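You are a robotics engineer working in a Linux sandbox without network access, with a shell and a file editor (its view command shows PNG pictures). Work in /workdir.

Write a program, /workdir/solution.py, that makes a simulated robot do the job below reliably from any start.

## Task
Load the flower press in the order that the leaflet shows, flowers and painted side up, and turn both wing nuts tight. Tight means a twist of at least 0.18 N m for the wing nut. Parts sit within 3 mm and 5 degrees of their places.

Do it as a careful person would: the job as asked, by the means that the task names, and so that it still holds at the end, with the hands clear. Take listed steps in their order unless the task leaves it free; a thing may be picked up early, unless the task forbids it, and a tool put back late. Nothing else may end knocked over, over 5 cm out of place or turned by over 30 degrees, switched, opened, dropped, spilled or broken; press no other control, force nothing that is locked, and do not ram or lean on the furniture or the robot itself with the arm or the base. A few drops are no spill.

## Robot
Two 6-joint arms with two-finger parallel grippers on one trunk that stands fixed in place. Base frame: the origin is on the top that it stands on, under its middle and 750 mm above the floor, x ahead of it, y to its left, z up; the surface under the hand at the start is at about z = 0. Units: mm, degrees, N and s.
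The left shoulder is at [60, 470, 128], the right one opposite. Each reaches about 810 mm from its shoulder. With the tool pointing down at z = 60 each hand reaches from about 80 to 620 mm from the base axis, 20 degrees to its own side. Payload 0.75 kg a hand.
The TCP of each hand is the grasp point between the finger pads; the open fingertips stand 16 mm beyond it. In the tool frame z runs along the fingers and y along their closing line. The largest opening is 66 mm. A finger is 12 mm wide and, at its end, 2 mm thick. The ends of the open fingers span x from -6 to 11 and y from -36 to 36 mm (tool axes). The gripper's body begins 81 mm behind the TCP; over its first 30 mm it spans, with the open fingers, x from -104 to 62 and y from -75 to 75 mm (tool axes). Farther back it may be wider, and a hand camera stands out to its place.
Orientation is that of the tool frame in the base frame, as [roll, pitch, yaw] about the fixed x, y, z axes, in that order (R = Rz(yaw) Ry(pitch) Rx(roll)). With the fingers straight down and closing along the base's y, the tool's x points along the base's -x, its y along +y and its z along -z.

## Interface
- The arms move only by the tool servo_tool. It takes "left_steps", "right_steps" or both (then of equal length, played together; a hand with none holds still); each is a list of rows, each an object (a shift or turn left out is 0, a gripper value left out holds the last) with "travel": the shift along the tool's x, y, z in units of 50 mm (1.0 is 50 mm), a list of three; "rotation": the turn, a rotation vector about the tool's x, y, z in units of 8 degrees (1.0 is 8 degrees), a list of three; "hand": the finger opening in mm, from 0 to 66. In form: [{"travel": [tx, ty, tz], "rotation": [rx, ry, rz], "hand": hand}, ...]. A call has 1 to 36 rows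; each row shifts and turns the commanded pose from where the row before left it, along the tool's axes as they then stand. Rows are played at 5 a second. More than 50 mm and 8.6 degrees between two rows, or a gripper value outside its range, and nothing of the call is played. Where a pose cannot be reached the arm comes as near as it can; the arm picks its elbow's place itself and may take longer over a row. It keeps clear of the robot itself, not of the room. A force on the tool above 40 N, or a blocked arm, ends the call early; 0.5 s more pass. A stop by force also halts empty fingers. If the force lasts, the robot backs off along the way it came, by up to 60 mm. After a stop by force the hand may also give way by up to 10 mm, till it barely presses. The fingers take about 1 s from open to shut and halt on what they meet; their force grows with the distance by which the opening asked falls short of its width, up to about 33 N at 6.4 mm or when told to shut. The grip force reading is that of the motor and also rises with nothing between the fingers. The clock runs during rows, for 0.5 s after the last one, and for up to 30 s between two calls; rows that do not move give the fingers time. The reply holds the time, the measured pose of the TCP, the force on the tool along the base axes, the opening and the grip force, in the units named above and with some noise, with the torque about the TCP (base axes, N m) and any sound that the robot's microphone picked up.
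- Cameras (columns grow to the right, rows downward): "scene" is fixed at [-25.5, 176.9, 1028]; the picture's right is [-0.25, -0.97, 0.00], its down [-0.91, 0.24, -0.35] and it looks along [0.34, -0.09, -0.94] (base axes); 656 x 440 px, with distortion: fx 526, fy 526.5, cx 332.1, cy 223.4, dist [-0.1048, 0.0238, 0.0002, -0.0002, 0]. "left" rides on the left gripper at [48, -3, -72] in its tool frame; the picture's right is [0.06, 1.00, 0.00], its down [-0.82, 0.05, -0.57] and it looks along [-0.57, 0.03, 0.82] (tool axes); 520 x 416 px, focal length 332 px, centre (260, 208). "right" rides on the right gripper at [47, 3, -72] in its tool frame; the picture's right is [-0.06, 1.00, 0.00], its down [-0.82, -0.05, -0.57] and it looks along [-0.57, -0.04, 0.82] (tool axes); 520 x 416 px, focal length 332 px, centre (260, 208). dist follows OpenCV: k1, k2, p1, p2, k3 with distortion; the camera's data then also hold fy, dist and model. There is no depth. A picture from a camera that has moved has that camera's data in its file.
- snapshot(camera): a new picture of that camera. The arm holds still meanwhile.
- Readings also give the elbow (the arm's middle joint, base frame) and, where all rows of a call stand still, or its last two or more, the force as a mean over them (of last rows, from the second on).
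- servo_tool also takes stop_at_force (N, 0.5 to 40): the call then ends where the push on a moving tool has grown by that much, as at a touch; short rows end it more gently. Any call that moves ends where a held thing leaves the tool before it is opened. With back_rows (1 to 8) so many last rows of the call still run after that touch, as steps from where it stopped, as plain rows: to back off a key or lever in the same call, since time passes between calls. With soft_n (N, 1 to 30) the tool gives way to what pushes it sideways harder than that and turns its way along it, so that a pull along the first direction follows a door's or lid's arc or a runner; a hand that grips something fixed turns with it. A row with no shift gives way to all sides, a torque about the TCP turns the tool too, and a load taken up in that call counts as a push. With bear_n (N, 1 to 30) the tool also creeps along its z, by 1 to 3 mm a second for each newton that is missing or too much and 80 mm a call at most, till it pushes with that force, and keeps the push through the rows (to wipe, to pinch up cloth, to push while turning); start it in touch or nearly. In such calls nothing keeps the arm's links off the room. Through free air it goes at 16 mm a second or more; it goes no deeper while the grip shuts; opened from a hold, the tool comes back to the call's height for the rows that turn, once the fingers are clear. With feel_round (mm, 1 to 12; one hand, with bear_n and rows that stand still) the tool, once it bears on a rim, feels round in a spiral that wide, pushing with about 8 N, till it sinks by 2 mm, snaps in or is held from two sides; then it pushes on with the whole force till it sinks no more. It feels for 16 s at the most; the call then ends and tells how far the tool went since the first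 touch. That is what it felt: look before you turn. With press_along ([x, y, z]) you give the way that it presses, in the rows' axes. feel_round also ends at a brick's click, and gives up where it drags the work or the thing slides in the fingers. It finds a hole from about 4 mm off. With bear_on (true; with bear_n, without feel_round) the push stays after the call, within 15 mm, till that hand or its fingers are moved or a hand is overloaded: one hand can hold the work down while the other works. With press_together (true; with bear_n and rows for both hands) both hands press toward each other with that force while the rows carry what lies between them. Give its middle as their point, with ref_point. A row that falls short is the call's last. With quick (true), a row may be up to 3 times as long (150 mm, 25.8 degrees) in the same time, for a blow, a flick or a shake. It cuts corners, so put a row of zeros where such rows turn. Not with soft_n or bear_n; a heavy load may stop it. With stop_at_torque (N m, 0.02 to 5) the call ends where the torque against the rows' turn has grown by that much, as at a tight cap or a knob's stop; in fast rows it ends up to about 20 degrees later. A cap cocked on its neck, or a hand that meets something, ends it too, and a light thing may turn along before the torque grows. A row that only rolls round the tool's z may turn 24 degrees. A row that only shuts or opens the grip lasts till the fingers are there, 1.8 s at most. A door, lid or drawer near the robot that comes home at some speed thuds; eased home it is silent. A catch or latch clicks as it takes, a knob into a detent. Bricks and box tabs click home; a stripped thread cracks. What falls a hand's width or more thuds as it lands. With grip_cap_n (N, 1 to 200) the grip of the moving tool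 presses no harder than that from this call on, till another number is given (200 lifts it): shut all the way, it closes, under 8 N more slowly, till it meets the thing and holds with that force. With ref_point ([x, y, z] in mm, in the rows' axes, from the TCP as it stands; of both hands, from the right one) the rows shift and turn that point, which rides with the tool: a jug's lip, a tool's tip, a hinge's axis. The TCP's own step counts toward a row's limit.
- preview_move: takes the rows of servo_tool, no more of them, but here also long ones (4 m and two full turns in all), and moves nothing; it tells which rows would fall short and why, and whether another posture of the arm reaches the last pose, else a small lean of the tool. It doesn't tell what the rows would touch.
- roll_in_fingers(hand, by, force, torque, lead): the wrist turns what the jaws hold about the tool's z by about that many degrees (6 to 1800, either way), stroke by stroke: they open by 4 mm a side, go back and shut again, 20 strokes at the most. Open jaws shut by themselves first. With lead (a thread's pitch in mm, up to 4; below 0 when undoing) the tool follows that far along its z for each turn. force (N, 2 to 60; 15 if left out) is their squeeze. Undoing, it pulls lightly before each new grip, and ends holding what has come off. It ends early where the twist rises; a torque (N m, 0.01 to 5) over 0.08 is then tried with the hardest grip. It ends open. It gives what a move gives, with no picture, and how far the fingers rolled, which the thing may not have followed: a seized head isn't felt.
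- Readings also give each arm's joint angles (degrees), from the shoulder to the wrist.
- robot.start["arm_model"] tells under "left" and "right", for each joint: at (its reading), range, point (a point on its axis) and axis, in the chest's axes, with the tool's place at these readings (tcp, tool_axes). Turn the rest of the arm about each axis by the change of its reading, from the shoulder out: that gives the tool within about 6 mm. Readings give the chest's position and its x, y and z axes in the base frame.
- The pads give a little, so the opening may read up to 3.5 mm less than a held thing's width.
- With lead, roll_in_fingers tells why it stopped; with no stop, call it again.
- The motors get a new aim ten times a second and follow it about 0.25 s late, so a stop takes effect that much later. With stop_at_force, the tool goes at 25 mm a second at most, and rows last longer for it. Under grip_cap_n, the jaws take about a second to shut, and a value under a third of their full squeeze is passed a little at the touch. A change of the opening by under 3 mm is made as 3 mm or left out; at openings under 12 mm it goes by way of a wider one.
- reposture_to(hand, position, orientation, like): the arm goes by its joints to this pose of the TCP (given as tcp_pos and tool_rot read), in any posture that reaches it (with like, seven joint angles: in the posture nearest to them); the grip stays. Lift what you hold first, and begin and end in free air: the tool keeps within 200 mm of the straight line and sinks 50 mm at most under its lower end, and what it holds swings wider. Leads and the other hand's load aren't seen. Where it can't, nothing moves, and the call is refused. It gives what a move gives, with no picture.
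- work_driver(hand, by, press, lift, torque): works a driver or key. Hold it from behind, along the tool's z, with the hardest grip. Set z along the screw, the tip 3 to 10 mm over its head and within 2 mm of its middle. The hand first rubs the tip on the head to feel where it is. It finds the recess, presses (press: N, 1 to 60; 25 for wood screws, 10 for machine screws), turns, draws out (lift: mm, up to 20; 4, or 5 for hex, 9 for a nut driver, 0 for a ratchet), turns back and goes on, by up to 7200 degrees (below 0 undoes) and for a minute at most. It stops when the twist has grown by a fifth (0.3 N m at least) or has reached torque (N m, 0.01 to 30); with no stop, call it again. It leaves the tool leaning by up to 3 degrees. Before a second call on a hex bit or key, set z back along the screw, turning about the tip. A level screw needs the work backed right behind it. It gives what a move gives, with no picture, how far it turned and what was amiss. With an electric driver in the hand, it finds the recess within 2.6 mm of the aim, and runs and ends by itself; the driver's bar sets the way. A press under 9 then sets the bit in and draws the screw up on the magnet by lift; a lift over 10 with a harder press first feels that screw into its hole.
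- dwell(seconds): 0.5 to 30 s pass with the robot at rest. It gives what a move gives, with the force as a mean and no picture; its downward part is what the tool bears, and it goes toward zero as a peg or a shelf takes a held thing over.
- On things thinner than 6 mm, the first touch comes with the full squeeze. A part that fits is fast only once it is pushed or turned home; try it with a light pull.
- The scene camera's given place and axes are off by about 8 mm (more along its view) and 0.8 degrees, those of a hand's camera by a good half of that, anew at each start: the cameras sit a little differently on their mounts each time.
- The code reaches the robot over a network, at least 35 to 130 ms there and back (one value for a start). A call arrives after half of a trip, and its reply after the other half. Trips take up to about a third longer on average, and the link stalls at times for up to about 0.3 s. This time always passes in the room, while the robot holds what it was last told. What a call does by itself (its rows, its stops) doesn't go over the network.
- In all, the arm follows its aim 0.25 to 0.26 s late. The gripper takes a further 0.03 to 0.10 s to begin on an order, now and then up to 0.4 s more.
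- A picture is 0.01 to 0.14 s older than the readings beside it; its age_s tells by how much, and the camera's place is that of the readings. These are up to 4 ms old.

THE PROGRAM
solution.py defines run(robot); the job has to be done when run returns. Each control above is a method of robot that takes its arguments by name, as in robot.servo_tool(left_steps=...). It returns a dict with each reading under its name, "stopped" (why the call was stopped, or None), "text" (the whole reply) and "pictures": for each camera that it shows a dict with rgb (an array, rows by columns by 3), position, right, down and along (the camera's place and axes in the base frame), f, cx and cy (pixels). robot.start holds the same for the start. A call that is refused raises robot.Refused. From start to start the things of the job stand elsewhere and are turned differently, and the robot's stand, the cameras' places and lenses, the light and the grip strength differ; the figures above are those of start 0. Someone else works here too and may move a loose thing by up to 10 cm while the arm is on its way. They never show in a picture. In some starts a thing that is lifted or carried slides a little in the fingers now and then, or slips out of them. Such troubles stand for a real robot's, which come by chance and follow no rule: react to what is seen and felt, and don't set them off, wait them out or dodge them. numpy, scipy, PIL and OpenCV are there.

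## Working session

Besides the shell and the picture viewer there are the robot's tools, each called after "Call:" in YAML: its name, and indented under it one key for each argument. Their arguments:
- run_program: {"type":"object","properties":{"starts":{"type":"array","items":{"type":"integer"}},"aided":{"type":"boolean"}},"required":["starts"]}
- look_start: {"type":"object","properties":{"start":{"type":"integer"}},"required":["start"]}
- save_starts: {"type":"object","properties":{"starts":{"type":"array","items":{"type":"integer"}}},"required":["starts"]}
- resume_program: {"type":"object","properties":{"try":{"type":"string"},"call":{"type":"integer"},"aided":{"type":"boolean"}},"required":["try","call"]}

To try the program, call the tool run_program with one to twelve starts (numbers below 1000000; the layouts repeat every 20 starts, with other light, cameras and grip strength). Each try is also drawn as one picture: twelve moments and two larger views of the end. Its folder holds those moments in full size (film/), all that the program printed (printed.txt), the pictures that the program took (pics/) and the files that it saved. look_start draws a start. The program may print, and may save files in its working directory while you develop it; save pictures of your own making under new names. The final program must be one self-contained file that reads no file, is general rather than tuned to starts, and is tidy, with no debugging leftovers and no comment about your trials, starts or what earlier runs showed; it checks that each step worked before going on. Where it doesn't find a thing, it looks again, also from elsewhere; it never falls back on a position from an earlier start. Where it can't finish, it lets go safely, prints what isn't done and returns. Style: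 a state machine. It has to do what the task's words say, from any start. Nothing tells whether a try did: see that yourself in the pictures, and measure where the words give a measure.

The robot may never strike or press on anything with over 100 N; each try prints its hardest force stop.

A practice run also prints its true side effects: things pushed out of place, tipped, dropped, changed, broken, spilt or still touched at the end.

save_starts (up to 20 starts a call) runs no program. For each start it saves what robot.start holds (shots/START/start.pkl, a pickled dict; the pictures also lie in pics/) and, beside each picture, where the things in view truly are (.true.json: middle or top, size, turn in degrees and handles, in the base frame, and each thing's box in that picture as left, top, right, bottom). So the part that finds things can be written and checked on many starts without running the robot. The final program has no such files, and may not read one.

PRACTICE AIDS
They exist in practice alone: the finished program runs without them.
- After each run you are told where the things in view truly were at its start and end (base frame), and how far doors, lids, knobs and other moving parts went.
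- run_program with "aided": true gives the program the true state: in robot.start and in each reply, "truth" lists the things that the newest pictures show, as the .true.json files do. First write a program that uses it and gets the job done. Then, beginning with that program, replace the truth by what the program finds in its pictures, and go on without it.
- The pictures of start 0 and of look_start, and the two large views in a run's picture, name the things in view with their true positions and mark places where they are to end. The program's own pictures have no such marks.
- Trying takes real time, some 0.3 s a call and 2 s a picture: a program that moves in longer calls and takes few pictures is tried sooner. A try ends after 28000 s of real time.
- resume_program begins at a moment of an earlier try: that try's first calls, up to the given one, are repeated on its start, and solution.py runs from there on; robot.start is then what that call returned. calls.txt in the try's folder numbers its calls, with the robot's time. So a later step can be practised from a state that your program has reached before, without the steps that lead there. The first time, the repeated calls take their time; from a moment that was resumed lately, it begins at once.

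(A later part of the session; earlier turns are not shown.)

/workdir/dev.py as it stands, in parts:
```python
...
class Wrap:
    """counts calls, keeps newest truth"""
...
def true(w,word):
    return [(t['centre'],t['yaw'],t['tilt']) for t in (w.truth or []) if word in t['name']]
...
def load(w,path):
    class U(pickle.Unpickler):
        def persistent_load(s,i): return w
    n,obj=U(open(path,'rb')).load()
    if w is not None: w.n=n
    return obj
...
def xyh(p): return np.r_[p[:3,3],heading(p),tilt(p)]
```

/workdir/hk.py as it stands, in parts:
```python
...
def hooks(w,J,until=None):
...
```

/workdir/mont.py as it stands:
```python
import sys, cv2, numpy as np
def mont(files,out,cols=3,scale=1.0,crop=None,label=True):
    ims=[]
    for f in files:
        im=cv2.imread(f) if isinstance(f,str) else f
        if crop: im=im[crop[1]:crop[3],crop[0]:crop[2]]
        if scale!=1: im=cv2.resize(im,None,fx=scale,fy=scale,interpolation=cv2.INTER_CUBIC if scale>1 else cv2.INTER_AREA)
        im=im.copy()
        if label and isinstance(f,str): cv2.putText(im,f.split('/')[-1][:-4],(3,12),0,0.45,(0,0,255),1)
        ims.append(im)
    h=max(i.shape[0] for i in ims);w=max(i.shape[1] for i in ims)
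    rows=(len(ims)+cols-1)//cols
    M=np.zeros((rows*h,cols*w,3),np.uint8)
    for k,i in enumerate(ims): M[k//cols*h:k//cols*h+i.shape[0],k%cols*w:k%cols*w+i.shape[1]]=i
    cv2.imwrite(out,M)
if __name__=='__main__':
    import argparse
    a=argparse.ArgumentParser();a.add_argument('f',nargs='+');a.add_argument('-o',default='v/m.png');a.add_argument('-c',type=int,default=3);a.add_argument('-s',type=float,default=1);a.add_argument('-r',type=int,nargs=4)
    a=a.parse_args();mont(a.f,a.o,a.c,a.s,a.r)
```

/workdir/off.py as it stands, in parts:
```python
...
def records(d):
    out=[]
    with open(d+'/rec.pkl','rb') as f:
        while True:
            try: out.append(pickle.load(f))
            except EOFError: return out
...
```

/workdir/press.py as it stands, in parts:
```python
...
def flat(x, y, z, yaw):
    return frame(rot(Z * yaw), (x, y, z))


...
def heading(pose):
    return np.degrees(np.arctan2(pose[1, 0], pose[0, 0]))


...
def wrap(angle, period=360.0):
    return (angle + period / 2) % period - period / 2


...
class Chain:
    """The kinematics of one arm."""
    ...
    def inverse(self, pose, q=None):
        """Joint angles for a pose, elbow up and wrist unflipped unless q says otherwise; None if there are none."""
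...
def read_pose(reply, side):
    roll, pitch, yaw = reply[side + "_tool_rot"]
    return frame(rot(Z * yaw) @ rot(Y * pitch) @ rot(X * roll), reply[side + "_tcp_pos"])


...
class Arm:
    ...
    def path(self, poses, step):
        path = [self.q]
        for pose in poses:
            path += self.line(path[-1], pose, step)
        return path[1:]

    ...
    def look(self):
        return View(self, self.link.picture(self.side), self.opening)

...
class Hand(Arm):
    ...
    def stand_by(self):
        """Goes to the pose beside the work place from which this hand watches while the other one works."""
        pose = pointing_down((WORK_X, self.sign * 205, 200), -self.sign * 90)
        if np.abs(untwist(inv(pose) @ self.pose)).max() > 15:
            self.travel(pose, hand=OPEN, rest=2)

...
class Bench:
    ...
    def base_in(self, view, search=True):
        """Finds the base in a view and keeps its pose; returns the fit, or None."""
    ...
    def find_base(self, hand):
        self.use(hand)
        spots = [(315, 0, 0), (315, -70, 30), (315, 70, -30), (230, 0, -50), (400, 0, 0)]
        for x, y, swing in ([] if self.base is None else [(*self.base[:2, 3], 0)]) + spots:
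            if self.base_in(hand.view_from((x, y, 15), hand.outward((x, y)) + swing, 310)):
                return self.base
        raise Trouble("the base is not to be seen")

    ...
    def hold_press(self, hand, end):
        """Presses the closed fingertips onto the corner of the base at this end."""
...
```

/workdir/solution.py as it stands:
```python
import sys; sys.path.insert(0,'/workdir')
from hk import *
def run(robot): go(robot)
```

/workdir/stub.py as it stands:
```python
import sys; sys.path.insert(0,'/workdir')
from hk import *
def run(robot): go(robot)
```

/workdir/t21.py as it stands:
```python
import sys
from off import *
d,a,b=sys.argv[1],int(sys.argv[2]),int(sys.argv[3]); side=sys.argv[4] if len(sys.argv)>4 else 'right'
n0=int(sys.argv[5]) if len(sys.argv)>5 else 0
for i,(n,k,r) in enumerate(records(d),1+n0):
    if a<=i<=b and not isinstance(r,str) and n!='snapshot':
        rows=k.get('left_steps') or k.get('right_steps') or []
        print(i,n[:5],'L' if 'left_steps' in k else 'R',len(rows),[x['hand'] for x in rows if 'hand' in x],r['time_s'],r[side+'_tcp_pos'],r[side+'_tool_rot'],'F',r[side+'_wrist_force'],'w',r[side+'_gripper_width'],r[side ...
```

View /workdir/v/m.png

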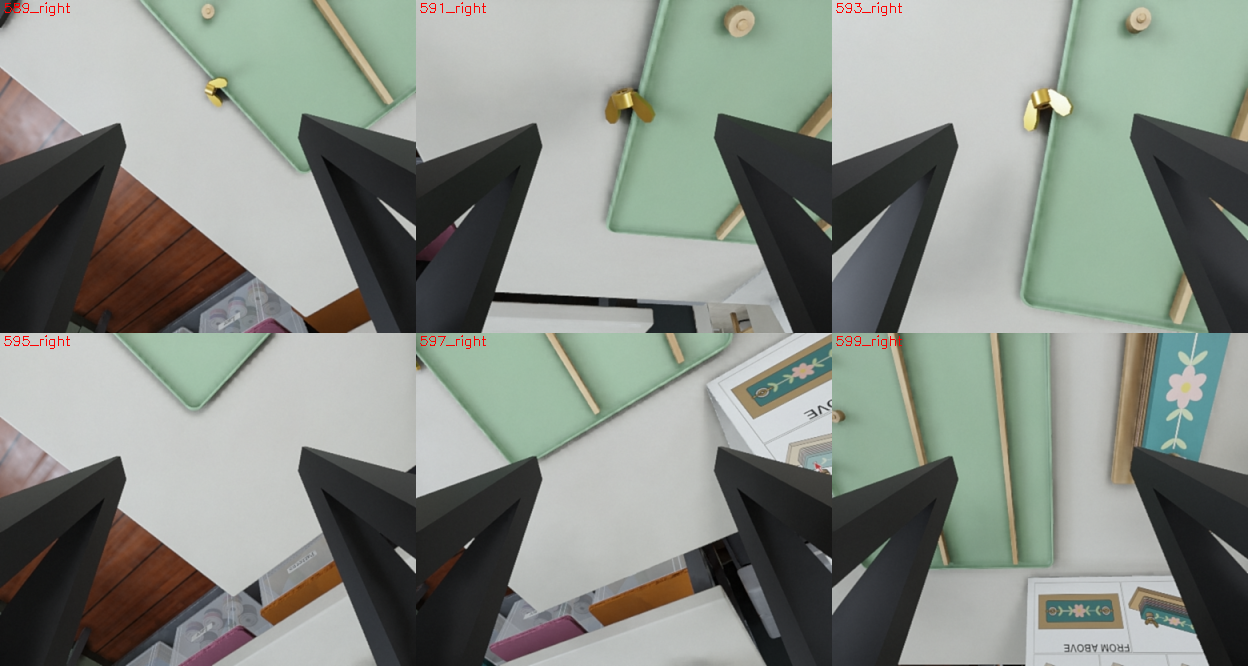

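Call:
run_program:
  starts: [110,115,116]
  aided: true

```text
start 110: the program ran to its end; ended at 1201 s after 653 calls; force stops 0; side effects: none; picture: runs/052_start110/film.png
truly, at the start (base frame, mm): flower press base middle [295.0, -10.0, 41.0], turned -177.0 degrees; corrugated card middle [233.0, 228.0, 16.0], turned -94.0 degrees; lavender blotter middle [395.0, -320.0, 16.0], turned -91.0 degrees; corrugated card middle [307.0, 221.0, 16.0], turned -95.0 degrees; fern blotter middle [245.0, -320.0, 16.0], turned -90.0 degrees; corrugated card middle [383.0, 213.0, 16.0], turned -96.0 degrees; daisy blotter middle [319.0, -320.0, 16.0], turned -89.0 degrees; corrugated card middle [456.0, 206.0, 16.0], turned -97.0 degrees; painted top board middle [469.0, -320.0, 19.0], turned -90.0 degrees; bobbin spacer middle [298.0, 352.0, 12.0], turned -96.0 degrees; washer middle [247.0, -450.0, 15.0], turned -90.0 degrees; bobbin spacer middle [388.0, 370.0, 12.0], turned -41.0 degrees; washer middle [302.0, -450.0, 15.0], turned -90.0 degrees; wing nut middle [377.0, -448.0, 15.0], turned -10.0 degrees; wing nut middle [609.0, -418.0, 6.0], turned 148.0 degrees; card tray middle [348.0, 252.0, 7.0], turned -96.0 degrees
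truly, at the end (base frame, mm): flower press base middle [285.0, -1.0, 41.0], turned 174.0 degrees; corrugated card middle [285.0, -2.0, 18.0], turned -7.0 degrees; lavender blotter middle [286.0, 0.0, 22.0], turned 173.0 degrees; corrugated card middle [286.0, -3.0, 26.0], turned -7.0 degrees; fern blotter middle [286.0, -1.0, 30.0], turned 174.0 degrees; corrugated card middle [285.0, -2.0, 34.0], turned -6.0 degrees; daisy blotter middle [286.0, -1.0, 38.0], turned 174.0 degrees; corrugated card middle [284.0, -1.0, 42.0], turned -6.0 degrees; painted top board middle [284.0, -1.0, 49.0], turned 173.0 degrees; bobbin spacer middle [217.0, 7.0, 60.0], turned -73.0 degrees; washer middle [217.0, 7.0, 68.0], turned -30.0 degrees; bobbin spacer middle [351.0, -9.0, 60.0], turned 53.0 degrees; washer middle [352.0, -9.0, 68.0], turned -33.0 degrees; wing nut middle [217.0, 6.0, 79.0], turned -126.0 degrees; wing nut middle [352.0, -9.0, 79.0], turned -125.0 degrees; card tray middle [347.0, 253.0, 7.0], turned -95.0 degrees
The card is in its place.
The lavender is in its place.
The card is in its place.
The fern is in its place.
The card is in its place.
The daisy is in its place.
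fit_part: the left arm was stopped while lining up
The card is in its place.
The board is in its place.
The spacer is in its place.
The spacer is in its place.
The washer is in its place.
The washer is in its place.
The nut is in its place.
The nut is in its place.
The near nut is tight: the wrist reads 0.42 N m.
The far nut is tight: the wrist reads 0.47 N m.
The near nut is tight: the wrist reads 0.53 N m.
The press is loaded and tight.

start 115: the program ran to its end; ended at 770 s after 409 calls; force stops 0; side effects: none; picture: runs/052_start115/film.png
truly, at the start (base frame, mm): flower press base middle [391.0, -31.0, 41.0], turned -24.0 degrees; corrugated card middle [245.0, 220.0, 16.0], turned -89.0 degrees; lavender blotter middle [391.0, -325.0, 16.0], turned -88.0 degrees; corrugated card middle [319.0, 220.0, 16.0], turned -90.0 degrees; fern blotter middle [241.0, -333.0, 16.0], turned -87.0 degrees; corrugated card middle [395.0, 220.0, 16.0], turned -91.0 degrees; daisy blotter middle [315.0, -329.0, 16.0], turned -86.0 degrees; corrugated card middle [469.0, 220.0, 16.0], turned -92.0 degrees; painted top board middle [465.0, -321.0, 19.0], turned -87.0 degrees; bobbin spacer middle [345.0, 402.0, 7.0], turned -113.0 degrees; washer middle [250.0, -463.0, 15.0], turned -87.0 degrees; bobbin spacer middle [414.0, 400.0, 7.0], turned 70.0 degrees; washer middle [305.0, -460.0, 15.0], turned -87.0 degrees; wing nut middle [360.0, -455.0, 12.0], turned 111.0 degrees; wing nut middle [490.0, -468.0, 12.0], turned 3.0 degrees; card tray middle [357.0, 255.0, 7.0], turned -90.0 degrees
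truly, at the end (base frame, mm): flower press base middle [267.0, -34.0, 41.0], turned -3.0 degrees; corrugated card middle [245.0, 220.0, 16.0], turned -89.0 degrees; lavender blotter middle [391.0, -325.0, 16.0], turned -88.0 degrees; corrugated card middle [319.0, 220.0, 16.0], turned -90.0 degrees; fern blotter middle [241.0, -333.0, 16.0], turned -87.0 degrees; corrugated card middle [395.0, 220.0, 16.0], turned -91.0 degrees; daisy blotter middle [315.0, -329.0, 16.0], turned -86.0 degrees; corrugated card middle [469.0, 220.0, 16.0], turned -92.0 degrees; painted top board middle [465.0, -321.0, 19.0], turned -87.0 degrees; bobbin spacer middle [345.0, 402.0, 7.0], turned -113.0 degrees; washer middle [250.0, -463.0, 15.0], turned -87.0 degrees; washer middle [305.0, -460.0, 15.0], turned -87.0 degrees; wing nut middle [360.0, -455.0, 12.0], turned 111.0 degrees; wing nut middle [490.0, -468.0, 12.0], turned 3.0 degrees; card tray middle [357.0, 255.0, 7.0], turned -90.0 degrees; blotter tray middle [355.0, -362.0, 9.0], turned -87.0 degrees
fetch_base: the base does not come to the work place
fetch_base: the base does not come to the work place
fetch_base: the base does not come to the work place
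fetch_base: the base does not come to the work place
fetch_base: the base does not come to the work place
fetch_base: the base does not come to the work place
Not done: fit a card, fit a lavender, fit a card, fit a fern, fit a card, fit a daisy, fit a card, fit a board, fit a spacer, fit a spacer, fit a washer, fit a washer, fit a nut, fit a nut, tighten a nut, tighten a nut, tighten a nut, put the press back

start 116: the program ran to its end; ended at 1292 s after 788 calls; force stops 0; side effects: none; picture: runs/052_start116/film.png
truly, at the start (base frame, mm): flower press base middle [386.0, 17.0, 41.0], turned -155.0 degrees; corrugated card middle [244.0, 278.0, 16.0], turned -86.0 degrees; lavender blotter middle [395.0, -220.0, 16.0], turned -91.0 degrees; corrugated card middle [318.0, 282.0, 16.0], turned -87.0 degrees; fern blotter middle [245.0, -220.0, 16.0], turned -90.0 degrees; corrugated card middle [394.0, 286.0, 16.0], turned -88.0 degrees; daisy blotter middle [319.0, -220.0, 16.0], turned -89.0 degrees; corrugated card middle [468.0, 289.0, 16.0], turned -89.0 degrees; painted top board middle [469.0, -220.0, 19.0], turned -90.0 degrees; bobbin spacer middle [290.0, 411.0, 12.0], turned -87.0 degrees; washer middle [247.0, -350.0, 15.0], turned -90.0 degrees; bobbin spacer middle [344.0, 429.0, 12.0], turned 9.0 degrees; washer middle [302.0, -350.0, 15.0], turned -90.0 degrees; wing nut middle [360.0, -397.0, 9.0], turned 124.0 degrees; wing nut middle [425.0, -405.0, 6.0], turned -176.0 degrees; card tray middle [354.0, 319.0, 7.0], turned -87.0 degrees
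truly, at the end (base frame, mm): flower press base middle [284.0, -3.0, 41.0], turned 179.0 degrees; corrugated card middle [285.0, -4.0, 18.0], turned -1.0 degrees; lavender blotter middle [285.0, -2.0, 22.0], turned 179.0 degrees; corrugated card middle [285.0, -2.0, 26.0], turned -1.0 degrees; fern blotter middle [284.0, -2.0, 30.0], turned 179.0 degrees; corrugated card middle [284.0, -3.0, 34.0], turned -1.0 degrees; daisy blotter middle [285.0, -2.0, 37.0], turned 179.0 degrees; corrugated card middle [285.0, -4.0, 41.0], turned -1.0 degrees; painted top board middle [285.0, -4.0, 48.0], turned 179.0 degrees; bobbin spacer middle [351.0, -5.0, 60.0], turned -112.0 degrees; washer middle [351.0, -4.0, 67.0], turned 177.0 degrees; bobbin spacer middle [216.0, -2.0, 60.0], turned -44.0 degrees; washer middle [216.0, -2.0, 67.0], turned -42.0 degrees; wing nut middle [359.0, -394.0, 10.0], turned 162.0 degrees; wing nut middle [352.0, -4.0, 85.0], turned -92.0 degrees; blotter tray middle [356.0, -252.0, 9.0], turned -90.0 degrees
The card is in its place.
The lavender is in its place.
The card is in its place.
The fern is in its place.
The card is in its place.
The daisy is in its place.
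The card is in its place.
The board is in its place.
The spacer is in its place.
The spacer is in its place.
The washer is in its place.
The washer is in its place.
The nut is in its place.
fetch_nut: no loose wing nut is to be seen
fetch_nut: no loose wing nut is to be seen
fetch_nut: no loose wing nut is to be seen
fetch_nut: no loose wing nut is to be seen
fetch_nut: no loose wing nut is to be seen
fetch_nut: the wing nut was missed
Not done: fit a nut, tighten a nut, tighten a nut, tighten a nut, put the press back
```

```bash
cd /workdir; head -14 runs/052_start115/out.txt | cut -c1-220; python3 t21.py runs/052_start115 38 110 left | cut -c1-170 | awk '$3=="L"' | head -30;  python3 t21.py runs/052_start115 38 110 right | cut -c1-170 | awk '$3=="R"' | head -24
```

```text
STATE survey None t 0 call 0 real 0 None [([391.0, -31.0, 41.0], -24.0, 0)]
STATE read None t 79 call 34 real 77 [394.13 -33.88 -24.01] [([391.0, -31.0, 41.0], -24.0, 0)]
  leaflet 83 [548.5 -50.    0.    0.    0.   -4. ] 0.8611889810647326 None
  leaflet 91 [548.5 -51.    0.    0.    0.   -4. ] 0.8704093541353622 None
  leaflet 99 [547.  -49.5   0.    0.    0.   -4. ] 0.8492359736958579 ['card', 'lavender', 'card', 'fern', 'card', 'daisy', 'card', 'board']
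STATE fetch_base ('card', 0) t 99 call 42 real 93 [394.13 -33.88 -24.01] [([391.0, -31.0, 41.0], -24.0, 0)]
TROUBLE 208 call 99 fetch_base the base does not come to the work place None
STATE check_base ('card', 0) t 213 call 102 real 196 [280.8  -38.42  -2.38] [([278.0, -36.0, 41.0], -3.0, 0)]
STATE fetch_base ('card', 0) t 215 call 104 real 198 [280.59 -38.34  -2.38] [([278.0, -36.0, 41.0], -3.0, 0)]
TROUBLE 319 call 160 fetch_base the base does not come to the work place None
STATE check_base ('card', 0) t 324 call 163 real 298 [279.18 -38.63  -2.69] [([276.0, -36.0, 41.0], -3.0, 0)]
STATE fetch_base ('card', 0) t 326 call 165 real 300 [279.09 -38.65  -2.68] [([276.0, -36.0, 41.0], -3.0, 0)]
TROUBLE 430 call 221 fetch_base the base does not come to the work place None
STATE check_base ('card', 0) t 435 call 224 real 401 [277.44 -37.27  -2.14] [([275.0, -35.0, 41.0], -2.0, 0)]
38 servo L 16 [] 90.9 [297.7, 46.2, 212.1] [-178.9, 48.9, 176.3] F [-0.1, 3.0, 1.1] w 66.0 0.0 
40 servo L 16 [66.0] 95.1 [275.2, 207.7, 199.4] [176.5, -3.0, 91.3] F [3.6, -4.8, -0.1] w 66.0 0.0 
44 servo L 14 [40.0] 107.7 [336.4, -13.0, 42.9] [175.5, 0.5, 120.4] F [0.9, -1.1, 2.2] w 40.0 0.1 
45 servo L 3 [0.0] 109.3 [335.5, -12.9, 41.5] [175.6, 0.4, 120.3] F [0.3, -2.4, 6.2] w 4.7 32.9 
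46 servo L 13 [] 112.6 [226.4, -42.6, 28.6] [175.5, 2.1, 137.9] F [4.8, -10.9, -0.2] w 5.0 33.2 
47 servo L 3 [40.0] 114.3 [218.4, -45.1, 28.8] [175.8, 2.0, 137.4] F [2.2, -8.0, -2.1] w 40.0 0.0 
48 servo L 4 [66.0] 115.7 [220.1, -42.0, 112.6] [174.6, 1.3, 138.1] F [0.3, -1.9, -4.1] w 66.0 0.2 
49 servo L 6 [66.0] 117.6 [250.2, 8.8, 185.7] [175.3, -4.0, 115.2] F [4.9, -13.3, -11.4] w 66.0 0.1 
51 servo L 8 [40.0] 120.5 [220.1, -52.6, 63.7] [175.6, 3.4, 107.8] F [0.7, -0.4, 3.1] w 40.0 0.2 
52 servo L 3 [0.0] 122.9 [221.1, -52.7, 61.7] [175.6, 3.7, 107.4] F [0.5, -2.2, 3.7] w 0.0 25.3 
53 servo L 3 [40.0] 124.6 [220.2, -50.6, 58.5] [175.5, 2.6, 107.5] F [-2.5, 11.1, -1.0] w 40.0 0.0 
54 servo L 3 [66.0] 125.8 [221.5, -50.9, 116.4] [175.2, 2.0, 108.6] F [-0.1, -1.2, -3.7] w 66.0 0.0 
55 servo L 6 [66.0] 127.7 [249.7, 8.1, 208.6] [175.4, -8.4, 115.7] F [-10.1, 23.8, -26.9] w 66.0 0.0 
57 servo L 10 [66.0] 130.6 [276.3, 209.1, 206.9] [175.7, 1.0, 92.1] F [4.6, -5.4, 3.2] w 66.0 0.0 
102 servo L 3 [66.0] 212.8 [275.3, 210.5, 208.8] [175.5, 1.5, 92.1] F [0.3, -1.0, -0.8] w 66.0 0.0 
41 servo R 18 [] 99.4 [297.8, -55.6, 202.9] [178.3, 42.7, 160.3] F [-2.3, -8.5, -0.5] w 66.0 0.1 
43 servo R 18 [66.0] 104.2 [263.5, -203.1, 202.5] [178.0, 1.1, -92.9] F [4.5, 6.1, 2.9] w 66.0 0.0 
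58 servo R 13 [40.0] 133.9 [348.6, -37.3, 46.8] [177.9, 0.3, -127.1] F [1.9, 0.3, 3.1] w 40.0 0.0 
59 servo R 3 [0.0] 135.7 [348.3, -37.4, 45.0] [177.9, 0.2, -127.3] F [3.6, 5.8, 5.8] w 4.7 32.8 
60 servo R 12 [] 138.8 [348.4, -37.4, 45.0] [177.9, 0.3, -127.3] F [3.3, 7.2, 1.9] w 4.7 33.2 
61 servo R 3 [40.0] 140.4 [348.6, -37.8, 44.3] [177.9, 0.2, -127.3] F [4.1, 4.8, 1.1] w 39.7 0.0 
62 servo R 4 [66.0] 141.8 [349.4, -38.7, 122.5] [177.8, -0.9, -126.9] F [0.3, -1.0, -3.5] w 65.7 0.2 
63 servo R 7 [66.0] 143.9 [254.4, -76.1, 236.6] [178.3, -10.5, -118.9] F [0.2, 1.4, -3.6] w 65.7 0.1 
65 servo R 10 [40.0] 146.8 [348.0, -35.5, 50.0] [177.7, 0.5, -126.8] F [-0.2, 0.3, 3.2] w 39.7 0.1 
66 servo R 3 [0.0] 148.4 [348.8, -36.3, 48.6] [177.7, 0.4, -127.0] F [3.6, 4.3, 7.5] w 4.7 32.9 
67 servo R 12 [] 151.5 [348.8, -36.3, 48.6] [177.7, 0.4, -127.3] F [1.5, 2.3, 5.5] w 4.7 32.7 
68 servo R 3 [40.0] 153.1 [349.2, -35.6, 48.2] [177.7, 0.7, -127.3] F [1.5, 2.6, 0.9] w 39.7 0.0 
69 servo R 4 [66.0] 154.5 [348.6, -38.0, 121.2] [177.7, -0.3, -127.2] F [2.4, 0.8, -3.7] w 65.7 0.0 
70 servo R 7 [66.0] 156.6 [256.1, -69.8, 236.8] [178.4, -10.7, -118.6] F [0.1, 1.8, -4.1] w 65.7 0.1 
72 servo R 10 [40.0] 159.6 [349.3, -35.9, 51.3] [177.6, 0.5, -127.2] F [-0.3, 0.6, 1.6] w 39.7 0.0 
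73 servo R 3 [0.0] 161.2 [349.1, -36.1, 48.9] [177.6, 0.6, -127.2] F [1.1, 1.8, 5.0] w 4.7 32.6 
74 servo R 12 [] 164.3 [349.1, -36.1, 49.0] [177.6, 0.7, -127.2] F [1.2, 2.2, 3.5] w 4.7 32.8 
75 servo R 3 [40.0] 165.9 [347.8, -35.9, 48.6] [178.0, 0.6, -127.2] F [1.1, 3.3, 2.1] w 39.7 0.0 
76 servo R 4 [66.0] 167.4 [348.1, -36.5, 122.4] [178.0, -0.1, -126.9] F [1.4, 1.1, -4.4] w 65.7 0.2 
77 servo R 7 [66.0] 169.4 [252.8, -72.2, 236.6] [178.4, -11.1, -118.5] F [0.7, 1.8, -4.0] w 65.7 0.1 
79 servo R 10 [40.0] 172.3 [350.1, -36.4, 48.3] [177.7, 0.8, -127.0] F [0.7, 1.2, 3.4] w 39.7 0.2 
80 servo R 3 [0.0] 174.1 [349.5, -36.3, 45.9] [177.7, 0.9, -127.4] F [1.5, 1.7, 4.8] w 4.7 33.3 
81 servo R 12 [] 177.2 [349.4, -37.1, 46.0] [177.7, 0.6, -127.7] F [-2.9, -5.0, -0.5] w 4.7 33.1 
82 servo R 3 [40.0] 178.8 [348.5, -36.8, 46.9] [177.8, 0.4, -127.5] F [-4.0, -6.2, -0.9] w 39.7 0.0 
```

```bash
cd /workdir && grep -n -E "STATE fetch_nut|TROUBLE|^  nut|room|before|landed" runs/052_start116/out.txt | cut -c1-200 | tail -42; grep -n -B8 -A3 TROUBLE runs/052_start110/out.txt | cut -c1-220; grep pressing runs/052_start110/out.txt; grep -h pressing runs/049_*/out.txt
```

```text
136:STATE fetch_nut ('nut', 1) t 668 call 366 real 925 [269.2   -2.37  -0.51] [([283.0, -4.0, 41.0], 179.0, 0)]
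137:  nut 676 [ 420.42 -395.28    4.07 -174.75  111.74   -1.97] 0.89 141.0 [([360.0, -397.0, 9.0], 125.0, 74), ([425.0, -405.0, 6.0], -176.0, 114)]
138:  room 676 [ 421.28 -406.2     8.44] 0.03315548780487805 0.507396468495935 0.0
139:  before 679 [ 0.53 -0.16 -0.57] 0.85 67.0
140:  landed 688 [ 1.98  0.42  1.18 -0.18  0.47 -0.45] [-3.3, -0.9, -2.9]
154:  nut 754 [342.27  -0.44  90.74 -91.07   0.5   -0.09] 0.94 62.0 [([360.0, -397.0, 9.0], 125.0, 75), ([352.0, -4.0, 85.0], -91.0, 0)]
155:STATE fetch_nut ('nut', -1) t 754 call 411 real 1073 [273.58  -3.    -0.51] [([284.0, -3.0, 41.0], 179.0, 0)]
156:  nut 768 [ 351.79 -396.93   16.03 -178.76    5.51    5.14] 0.38 48.0 [([360.0, -397.0, 9.0], 125.0, 75), ([352.0, -4.0, 85.0], -91.0, 0)]
157:TROUBLE 827 call 465 fetch_nut no loose wing nut is to be seen None
162:  nut 839 [196.02 -11.53  86.24 109.98   0.01   0.  ] 0.17 11.0 [([360.0, -397.0, 9.0], 125.0, 75), ([352.0, -4.0, 85.0], -91.0, 0)]
163:  nut 842 [ 191.98   -1.49   87.7  -162.97    0.06    0.01] 0.28 19.0 [([360.0, -397.0, 9.0], 125.0, 75), ([352.0, -4.0, 85.0], -91.0, 0)]
164:  nut 846 [ 202.89    4.11   87.73 -117.57    0.05   -0.03] 0.25 16.0 [([360.0, -397.0, 9.0], 125.0, 75), ([352.0, -4.0, 85.0], -91.0, 0)]
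165:STATE fetch_nut ('nut', -1) t 846 call 477 real 1157 [274.16   0.27  -0.58] [([284.0, -3.0, 41.0], 179.0, 0)]
166:  nut 856 [ 351.17 -396.05   15.68  169.68    5.07   -0.02] 0.36 48.0 [([360.0, -397.0, 9.0], 125.0, 75), ([352.0, -4.0, 85.0], -91.0, 0)]
167:TROUBLE 932 call 539 fetch_nut no loose wing nut is to be seen None
172:  nut 943 [192.47  -8.61  85.72 158.55   0.01   0.  ] 0.19 13.0 [([360.0, -397.0, 9.0], 125.0, 75), ([352.0, -4.0, 85.0], -91.0, 0)]
173:  nut 946 [191.67 -11.52  88.58  79.8    0.07  -0.05] 0.23 14.0 [([360.0, -397.0, 9.0], 125.0, 75), ([352.0, -4.0, 85.0], -91.0, 0)]
174:  nut 950 [193.98  -8.61  86.87  97.84   0.06   0.01] 0.22 14.0 [([360.0, -397.0, 9.0], 125.0, 75), ([352.0, -4.0, 85.0], -91.0, 0)]
175:STATE fetch_nut ('nut', -1) t 950 call 551 real 1260 [273.98   0.32  -0.55] [([284.0, -3.0, 41.0], 179.0, 0)]
176:  nut 962 [ 350.67 -397.15   16.71 -178.54    1.25    1.22] 0.39 50.0 [([360.0, -397.0, 9.0], 125.0, 75), ([352.0, -4.0, 85.0], -91.0, 0)]
177:TROUBLE 1043 call 617 fetch_nut no loose wing nut is to be seen None
182:  nut 1054 [196.27 -11.8   86.91 111.29   0.04   0.04] 0.14 9.0 [([360.0, -397.0, 9.0], 125.0, 75), ([352.0, -4.0, 85.0], -91.0, 0)]
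183:  nut 1056 [206.42   4.79  91.53 164.42   0.04  -0.03] 0.28 18.0 [([360.0, -397.0, 9.0], 125.0, 75), ([352.0, -4.0, 85.0], -91.0, 0)]
184:  nut 1060 [207.42   9.03  85.5  177.18   0.08  -0.02] 0.36 25.0 [([360.0, -397.0, 9.0], 125.0, 75), ([352.0, -4.0, 85.0], -91.0, 0)]
185:STATE fetch_nut ('nut', -1) t 1060 call 629 real 1403 [274.23   0.17  -0.7 ] [([284.0, -3.0, 41.0], 179.0, 0)]
186:  nut 1071 [ 352.9  -396.77   14.93  165.68    6.9     4.56] 0.36 46.0 [([360.0, -397.0, 9.0], 125.0, 75), ([352.0, -4.0, 85.0], -91.0, 0)]
187:TROUBLE 1128 call 679 fetch_nut no loose wing nut is to be seen None
192:  nut 1138 [196.01 -11.65  85.86  99.68   0.04  -0.01] 0.16 10.0 [([360.0, -397.0, 9.0], 125.0, 75), ([352.0, -4.0, 85.0], -91.0, 0)]
193:  nut 1140 [202.26  -0.31  85.6  147.37   0.02   0.  ] 0.42 28.0 [([360.0, -397.0, 9.0], 125.0, 75), ([352.0, -4.0, 85.0], -91.0, 0)]
194:  nut 1144 [209.58   9.69  88.81 141.25   0.04  -0.  ] 0.3 21.0 [([360.0, -397.0, 9.0], 125.0, 75), ([352.0, -4.0, 85.0], -91.0, 0)]
195:STATE fetch_nut ('nut', -1) t 1144 call 690 real 1475 [274.17   0.    -0.66] [([284.0, -3.0, 41.0], 179.0, 0)]
196:  nut 1155 [ 350.72 -397.56   15.53 -178.01    0.25   -0.21] 0.37 47.0 [([360.0, -397.0, 9.0], 125.0, 75), ([352.0, -4.0, 85.0], -91.0, 0)]
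197:TROUBLE 1236 call 756 fetch_nut no loose wing nut is to be seen None
202:  nut 1247 [195.93 -11.49  86.45 108.06   0.07  -0.04] 0.16 10.0 [([360.0, -397.0, 9.0], 125.0, 75), ([352.0, -4.0, 85.0], -92.0, 0)]
203:  nut 1250 [193.92 -11.2   86.02 137.1    0.04   0.04] 0.3 19.0 [([360.0, -397.0, 9.0], 125.0, 75), ([352.0, -4.0, 85.0], -92.0, 0)]
204:  nut 1254 [209.79   9.95  90.05 133.92   0.02   0.  ] 0.22 15.0 [([360.0, -397.0, 9.0], 125.0, 75), ([352.0, -4.0, 85.0], -92.0, 0)]
205:STATE fetch_nut ('nut', -1) t 1254 call 768 real 1581 [274.01   0.12  -0.6 ] [([284.0, -3.0, 41.0], 179.0, 0)]
206:  nut 1267 [ 361.04 -391.58    9.78  124.11   75.05   27.34] 0.92 143.0 [([360.0, -397.0, 9.0], 125.0, 75), ([352.0, -4.0, 85.0], -92.0, 0)]
207:  room 1267 [ 350.81 -396.6     6.74] 0.0828172637195122 0.3434625889227642 0.008946265243902438
208:  before 1271 [ 0.16 -0.56 -0.31] 0.88 61.0
209:  landed 1279 [-0.11  3.18 -8.14 -0.93 -0.21  0.11] [-0.8, -1.4, 3.1]
210:TROUBLE 1281 call 782 fetch_nut the wing nut was missed None
69-  sunk 433 14.198443770670679 [-4.0, -7.7, -0.3]
70-  end [15.01 13.24] 0.9 74.0 [ 4.47 -0.39  4.63  0.61  0.04  0.05]
71-STATE check_part ('daisy', 0) t 438 call 215 real 545 [282.63   1.17  -2.13] [([283.0, 2.0, 41.0], 178.0, 0)]
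72-  ringcheck daisy 0.89 81.0 daisy [0.7  1.2  1.38]
73-STATE fit_part ('card', 0) t 438 call 216 real 546 [283.1   -0.62  -1.34] [([283.0, 2.0, 41.0], 178.0, 0)]
74-  plate [456.64 206.26  17.46 -97.47   0.01] [-0.14  1.86 -0.54] 0.95 105.0 card
75-  close [-0.47 -0.14 -1.37] 0.98 85.0
76-  grasp 457 0.9 73.0 [ 2.76 -0.19 12.11] 51.2
77:TROUBLE 464 call 229 fit_part the left arm was stopped while lining up stopped in row 5 (left hand): the held thing left the tool; the commanded pose is now the measured one
78-STATE check_base ('card', 0) t 471 call 233 real 589 [282.92  -0.6   -1.35] [([283.0, 2.0, 41.0], 178.0, 0)]
79-STATE fetch_base ('card', 0) t 473 call 235 real 592 [282.62  -0.54  -1.38] [([283.0, 2.0, 41.0], 178.0, 0)]
80-STATE study ('card', 0) t 473 call 235 real 592 [282.62  -0.54  -1.38] [([283.0, 2.0, 41.0], 178.0, 0)]
  pressing 873 [-0.1  -2.11  1.12] [-6.6, 9.7, 17.1]
  pressing 1024 [-0.14  0.1   2.42] [-6.5, 16.2, 20.4]
  pressing 1163 [ 0.18 -2.79  1.22] [-4.7, 7.8, 17.4]
  pressing 831 [-0.7  -1.21  1.89] [-5.2, 8.3, 16.5]
  pressing 994 [ 1.37 -0.85  2.24] [-4.7, 16.7, 20.9]
  pressing 1137 [ 1.16 -0.85  1.52] [-9.1, 11.9, 19.0]
  pressing 828 [-1.1  -2.47  2.11] [-7.0, 7.0, 18.1]
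  pressing 967 [ 0.16 -1.41  1.91] [-7.0, 9.6, 17.5]
  pressing 1008 [ 1.11 -0.69  1.96] [-2.9, 11.3, 23.1]
  pressing 1083 [ 0.22 -2.31  1.89] [-2.9, 9.7, 23.1]
  pressing 1229 [-0.5  -1.72  2.05] [-7.2, 8.5, 16.3]
  pressing 902 [-0.8  -1.39  0.42] [-9.5, 11.2, 16.4]
  pressing 1038 [-1.23 -0.24  1.68] [-3.9, 18.2, 22.4]
  pressing 1181 [-0.06 -1.26  0.4 ] [-9.4, 12.0, 17.8]
  pressing 938 [ 0.1  -2.09  2.15] [-5.9, 7.9, 15.2]
  pressing 1098 [ 2.04 -1.7   0.34] [-2.8, 10.2, 18.0]
  pressing 1234 [ 0.61 -1.15  1.94] [-7.3, 10.0, 18.8]
  pressing 904 [-0.27 -0.85  1.7 ] [-4.2, 5.6, 15.7]
  pressing 1052 [ 1.65 -1.2   1.  ] [-5.1, 11.7, 18.7]
  pressing 1206 [ 0.22 -2.52  1.78] [-6.4, 9.1, 18.3]
  pressing 862 [ 0.18 -1.32 -0.12] [-7.7, 7.5, 14.6]
  pressing 1018 [-0.22 -0.34  2.23] [-6.8, 12.2, 23.2]
  pressing 1164 [-0.53 -1.   -0.5 ] [-7.2, 9.2, 14.7]
  pressing 916 [ 0.5  -0.46  2.61] [-8.0, 11.5, 17.6]
  pressing 1057 [ 0.34 -0.45 -1.11] [-3.2, 12.5, 16.5]
  pressing 1211 [1.01 0.11 2.86] [-6.5, 9.8, 15.3]
  pressing 854 [-0.49 -2.02  1.68] [-7.6, 9.3, 15.9]
  pressing 1017 [ 0.01 -3.25  3.04] [-3.3, 13.7, 22.3]
  pressing 1162 [ 0.15 -1.88  1.63] [-8.1, 8.9, 18.0]
```

```bash
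cd /workdir && cat > t70.py <<'E'
from off import *
d='runs/052_start115'
J=load(None,d+'/ck_42.pkl'); print(J.lane)
for h in J.hands: print(h.side,h.errors,{k:xyh(v)[[0,1,3]] for k,v in h.things.items()})
for i,(n,k,r) in enumerate(records(d),1):
    if 43<=i<=57 and n!='snapshot': print(i,len(k.get('left_steps',[])),r['left_joint angles'],r['left_elbow'],r['left_wrist_force'],r['left_wrist_torque'],r['right_wrist_force'])
print(records(d)[54][2]['text'][:600])
E
python3 t70.py; python3 mont.py runs/052_start115/film/0{3,4}*.png -o v/m.png -c 2 -s 1; ls runs/052_start115/film runs/051_start115/film | tr '\n' ' '
```

```text
[np.float64(-113.99727140156098), np.float64(-217.68093191756043)]
left [-1.54 -0.06 -0.15  4.32  0.04 -2.96 -0.22  0.01 -1.23 -3.29 -7.32 -0.22  0.08 -0.11] {('card', 0): array([397.19, 218.24,  89.68]), ('card', 1): array([472.32, 218.39,  88.69]), ('card', 2): array([320.71, 217.95,  90.77]), ('card', 5): array([246.56, 217.74,  91.78]), ('card', 7): array([378.21,  -9.  , 155.9 ])}
right [ 0.46  0.57 -0.29 -2.33 -0.39 -2.06  0.44  0.28  1.46 -1.38  3.26 -0.2  -0.37  0.04] {('lavender', 0): array([ 393.19, -326.79,  -87.78]), ('fern', 1): array([ 243.37, -335.79,   93.45]), ('daisy', 2): array([ 317.53, -331.28,   94.36]), ('board', 3): array([ 468.08, -322.68,   93.52])}
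43 0 [53.3, -3.5, 0.0, 99.7, -4.6, 84.3, -35.1] [84.8, 437.2, 430.9] [2.6, -4.0, 0.8] [-0.05, -0.13, 0.01] [4.5, 6.1, 2.9]
44 14 [61.8, 46.7, 0.0, 52.7, -4.6, 80.4, 2.9] [182.0, 242.0, 291.0] [0.9, -1.1, 2.2] [0.2, 0.03, 0.0] [4.1, 5.3, 2.2]
45 3 [61.9, 46.7, 0.0, 52.9, -4.4, 80.2, 2.9] [182.0, 242.0, 291.0] [0.3, -2.4, 6.2] [0.2, 0.07, 0.02] [3.4, 4.3, 1.5]
46 13 [73.8, 43.8, 0.0, 60.9, -5.1, 76.0, 33.1] [130.1, 228.9, 303.0] [4.8, -10.9, -0.2] [-0.07, 0.02, 0.01] [3.1, 3.6, 1.1]
47 3 [74.6, 43.7, 0.0, 60.9, -4.8, 76.0, 33.2] [125.9, 229.1, 304.0] [2.2, -8.0, -2.1] [-0.01, -0.07, -0.01] [3.0, 4.0, 0.5]
48 4 [74.6, 41.3, 0.0, 49.2, -5.2, 91.3, 32.7] [124.9, 235.9, 314.1] [0.3, -1.9, -4.1] [-0.19, -0.12, -0.01] [2.5, 3.3, 1.4]
49 6 [69.4, 33.9, 0.0, 48.4, -4.5, 102.1, 3.5] [136.0, 266.8, 343.9] [4.9, -13.3, -11.4] [0.77, -0.08, 0.04] [-0.2, 0.4, 6.1]
51 8 [74.6, 40.5, 0.0, 60.0, -4.7, 76.3, 3.5] [123.9, 238.0, 317.2] [0.7, -0.4, 3.1] [0.14, 0.06, 0.02] [0.6, -0.1, 2.9]
52 3 [74.5, 40.5, 0.0, 60.4, -4.7, 75.7, 3.0] [123.9, 238.0, 317.2] [0.5, -2.2, 3.7] [0.21, 0.07, 0.01] [-0.3, 0.1, 1.9]
53 3 [74.5, 41.0, 0.0, 60.1, -4.7, 76.5, 3.0] [124.0, 236.9, 314.9] [-2.5, 11.1, -1.0] [-0.2, -0.04, -0.01] [0.8, 0.0, 1.6]
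54 3 [74.6, 40.2, 0.0, 50.5, -4.9, 87.6, 3.4] [124.0, 240.0, 318.9] [-0.1, -1.2, -3.7] [-0.22, 0.01, -0.02] [-0.4, -0.8, 2.0]
55 6 [69.2, 42.0, 0.0, 29.6, -4.3, 117.1, 2.9] [147.1, 241.0, 311.1] [-10.1, 23.8, -26.9] [1.85, -0.01, -0.15] [2.0, -3.1, 18.4]
57 10 [52.0, -5.9, 0.0, 101.0, -3.0, 81.6, -35.5] [77.0, 448.1, 433.0] [4.6, -5.4, 3.2] [0.2, 0.07, 0.03] [0.0, -0.6, 1.4]
time_s: 127.7
left_tcp_pos: [249.7, 8.1, 208.6]
left_tool_rot: [175.4, -8.4, 115.7]
left_wrist_force: [-10.1, 23.8, -26.9]
left_mean force: [-10.54, 22.25, -26.24]
left_wrist_torque: [1.85, -0.01, -0.15]
left_gripper_width: 66.0
left_finger_force: 0.0
left_joint angles: [69.2, 42.0, 0.0, 29.6, -4.3, 117.1, 2.9]
left_elbow: [147.1, 241.0, 311.1]
right_tcp_pos: [268.7, -203.3, 220.8]
right_tool_rot: [179.6, 4.8, -95.7]
right_wrist_force: [2.0, -3.1, 18.4]
right_mean force: [1.84, -2.15, 18.55]
right_wrist_torque: [2.07, 0.17, -0.26]
right_gripper_width: 66.0
right_finger_force: 0.1
right_joint a
runs/051_start115/film: 00_0s.png 01_27s.png 02_51s.png 03_94s.png 04_127s.png 05_161s.png 06_201s.png 07_254s.png 08_319s.png 09_440s.png 10_547s.png 11_659s.png  runs/052_start115/film: 00_0s.png 01_27s.png 02_64s.png 03_95s.png 04_144s.png 05_182s.png 06_254s.png 07_317s.png 08_437s.png 09_540s.png 10_706s.png 11_770s.png 
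```

```bash
cd /workdir
cat > t71.py <<'E'
"""idle arm disturbed?"""
import sys
from off import *
for d in sys.argv[1:]:
    prev=None; out=[]
    for i,(n,k,r) in enumerate(records(d),1):
        if isinstance(r,str) or n=='snapshot': continue
        idle='right' if 'left_steps' in k else 'left'
        if prev is not None:
            dz=np.array(r[idle+'_tcp_pos'])-prev[idle+'_tcp_pos']; df=np.array(r[idle+'_wrist_force'])-prev[idle+'_wrist_force']
            if r[idle+'_tcp_pos'][2]>170 and (dz[2]>2.5 or np.abs(dz[:2]).max()>7 or np.abs(df).max()>7): out.append((i,idle[0],np.round(dz).astype(int).tolist(),int(np.abs(df).max())))
        prev=r
    print(d[5:],out[:5],len(out))
E
python3 t71.py runs/049_* runs/050_* runs/052_*; ls runs/052_start110/ck_* | tail -30 | tr '\n' ' '; grep "STATE tighten" runs/052_start110/out.txt; sed -n 536,560p runs/051_start110/calls.txt | awk '{printf "%s %s %s; ",$1,$2,substr($4,1,4)}'
```

```text
049_start40 [(46, 'l', [0, 1, 4], 3)] 1
049_start41 [] 0
049_start42 [] 0
049_start43 [(76, 'r', [14, -11, 0], 8), (78, 'r', [-14, 11, 0], 9)] 2
049_start44 [] 0
049_start45 [] 0
049_start46 [] 0
049_start47 [] 0
050_start48 [] 0
050_start49 [] 0
050_start50 [(1071, 'r', [0, 1, 6], 2)] 1
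050_start51 [] 0
050_start52 [] 0
050_start53 [] 0
052_start110 [] 0
052_start115 [(49, 'r', [0, 0, 6], 4), (55, 'r', [5, 2, 13], 16), (57, 'r', [-5, -1, -13], 17)] 3
052_start116 [(46, 'l', [0, 1, 3], 2)] 1
runs/052_start110/ck_235.pkl runs/052_start110/ck_236.pkl runs/052_start110/ck_255.pkl runs/052_start110/ck_256.pkl runs/052_start110/ck_282.pkl runs/052_start110/ck_283.pkl runs/052_start110/ck_310.pkl runs/052_start110/ck_311.pkl runs/052_start110/ck_338.pkl runs/052_start110/ck_339.pkl runs/052_start110/ck_34.pkl runs/052_start110/ck_364.pkl runs/052_start110/ck_365.pkl runs/052_start110/ck_381.pkl runs/052_start110/ck_391.pkl runs/052_start110/ck_403.pkl runs/052_start110/ck_405.pkl runs/052_start110/ck_42.pkl runs/052_start110/ck_424.pkl runs/052_start110/ck_438.pkl runs/052_start110/ck_440.pkl runs/052_start110/ck_532.pkl runs/052_start110/ck_534.pkl runs/052_start110/ck_56.pkl runs/052_start110/ck_623.pkl runs/052_start110/ck_625.pkl runs/052_start110/ck_648.pkl runs/052_start110/ck_650.pkl runs/052_start110/ck_77.pkl runs/052_start110/ck_99.pkl STATE tighten None t 858 call 440 real 1239 [283.33   1.92  -2.  ] [([283.0, 4.0, 41.0], 178.0, 0)]
STATE tighten None t 1010 call 534 real 2122 [283.38   1.07  -5.93] [([283.0, 3.0, 41.0], 174.0, 0)]
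STATE tighten None t 1154 call 625 real 2841 [284.5   -1.5   -5.57] [([285.0, -1.0, 41.0], 175.0, 0)]
536 1018.6 serv; 537 1019.9 serv; 538 1020.8 serv; 539 1021.6 serv; 540 1022.5 serv; 541 1024.0 serv; 542 1025.4 serv; 543 1026.5 serv; 544 1031.3 serv; 545 1032.6 serv; 546 1034.5 serv; 547 1036.8 serv; 548 1038.8 serv; 549 1039.0 snap; 550 1041.5 serv; 551 1043.3 serv; 552 1047.5 serv; 553 1049.6 serv; 554 1050.9 serv; 555 1052.2 serv; 556 1054.0 serv; 557 1056.1 serv; 558 1058.4 serv; 559 1058.5 snap; 560 1060.8 serv; 
```

```bash
cd /workdir && cat > solution.py <<'E'
import sys; sys.path.insert(0,'/workdir')
from hk import *
@guarded
def run(robot):
    w=Wrap(robot); J=load(w,'/workdir/runs/052_start110/ck_440.pkl'); J.link.robot=w; J.link.reply=robot.start
    for h in J.hands:
        h.aim=read_pose(robot.start,h.side); h.q=h.chain.inverse(h.aim,np.array(robot.start[h.side+'_joint angles'])[Chain.MOVING])
    hooks(w,J)
    J.base=flat(283,-27,BASE_TOP,7+heading(J.base)-wrap(heading(J.base),180))
    J.find_base(J.right); pr('right sees',xyh(J.base),true(w,'base'))
    J.right.stand_by()
    b=J.base
    J.base_in(J.left.look()); pr('left sees',xyh(J.base)); J.base=b
    try: J.hold_press(J.left,1)
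    except Trouble as t: pr(t)
    J.left.look(); J.right.look(); pr(true(w,'base'),J.left.pose)
E
```

```text
(no output)
```

Call:
resume_program:
  try: "051_start110"
  call: 558
  aided: true

```text
start 110: the program ran to its end; ended at 1072 s after 9 calls; force stops 0; side effects: press base is still touched; picture: runs/053_start110/film.png
truly, at the start (base frame, mm): flower press base middle [295.0, -10.0, 41.0], turned -177.0 degrees; corrugated card middle [233.0, 228.0, 16.0], turned -94.0 degrees; lavender blotter middle [395.0, -320.0, 16.0], turned -91.0 degrees; corrugated card middle [307.0, 221.0, 16.0], turned -95.0 degrees; fern blotter middle [245.0, -320.0, 16.0], turned -90.0 degrees; corrugated card middle [383.0, 213.0, 16.0], turned -96.0 degrees; daisy blotter middle [319.0, -320.0, 16.0], turned -89.0 degrees; corrugated card middle [456.0, 206.0, 16.0], turned -97.0 degrees; painted top board middle [469.0, -320.0, 19.0], turned -90.0 degrees; bobbin spacer middle [298.0, 352.0, 12.0], turned -96.0 degrees; washer middle [247.0, -450.0, 15.0], turned -90.0 degrees; bobbin spacer middle [388.0, 370.0, 12.0], turned -41.0 degrees; washer middle [302.0, -450.0, 15.0], turned -90.0 degrees; wing nut middle [377.0, -448.0, 15.0], turned -10.0 degrees; wing nut middle [609.0, -418.0, 6.0], turned 148.0 degrees; card tray middle [348.0, 252.0, 7.0], turned -96.0 degrees
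truly, at the end (base frame, mm): flower press base middle [283.0, -29.0, 41.0], turned -175.0 degrees; corrugated card middle [284.0, -30.0, 18.0], turned 6.0 degrees; lavender blotter middle [284.0, -28.0, 22.0], turned -175.0 degrees; corrugated card middle [284.0, -30.0, 26.0], turned 5.0 degrees; fern blotter middle [283.0, -28.0, 30.0], turned -174.0 degrees; corrugated card middle [284.0, -30.0, 34.0], turned 5.0 degrees; daisy blotter middle [284.0, -29.0, 38.0], turned -175.0 degrees; corrugated card middle [284.0, -30.0, 42.0], turned 5.0 degrees; painted top board middle [283.0, -29.0, 49.0], turned -176.0 degrees; bobbin spacer middle [215.0, -35.0, 60.0], turned -64.0 degrees; washer middle [351.0, -22.0, 68.0], turned -38.0 degrees; bobbin spacer middle [350.0, -23.0, 60.0], turned 69.0 degrees; washer middle [215.0, -36.0, 68.0], turned -19.0 degrees; wing nut middle [215.0, -36.0, 79.0], turned -107.0 degrees; wing nut middle [351.0, -23.0, 85.0], turned -84.0 degrees; card tray middle [348.0, 253.0, 7.0], turned -96.0 degrees
```

```bash
cd /workdir; cat runs/053_start110/out.txt | cut -c1-220; python3 t21.py runs/053_start110 1 12 left | cut -c1-170; python3 mont.py $(ls runs/053_start110/pics/*.png | tail -3) -o v/m.png -c 3 -s 0.8
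```

```text
right sees [283.01 -29.37  14.2    6.97   0.  ] [([283.0, -27.0, 41.0], -173.0, 0)]
left sees [282.33 -27.13  14.2    6.46   0.  ]
  pressing 1071 [-0.98 -1.27  1.28] [-5.6, 9.5, 18.3]
[([283.0, -29.0, 41.0], -175.0, 0)] [[ -0.12   0.99   0.06 371.95]
 [  0.81   0.13  -0.56  15.12]
 [ -0.57  -0.02  -0.82  33.37]
 [  0.     0.     0.     1.  ]]
1 servo R 4 [66.0] 1059.8 [269.4, 205.9, 199.4] [-179.3, 0.9, 90.1] F [0.7, -0.6, -3.4] w 65.3 0.0 
3 servo R 9 [66.0] 1062.7 [269.2, 205.7, 199.7] [-179.4, 0.9, 90.1] F [1.5, -0.9, -2.1] w 65.3 0.1 
5 servo L 7 [0.0] 1064.9 [372.3, 50.4, 102.3] [-179.4, 35.5, 97.5] F [-4.7, 5.4, 0.6] w 0.0 24.8 
6 servo L 18 [] 1069.2 [373.4, 17.7, 43.6] [-179.0, 35.3, 98.4] F [-1.3, 1.0, -2.6] w 0.0 25.3 
7 servo L 7 [] 1071.2 [374.2, 16.2, 37.1] [-178.0, 35.2, 99.5] F [-5.6, 9.5, 18.3] w 0.0 24.6 
```

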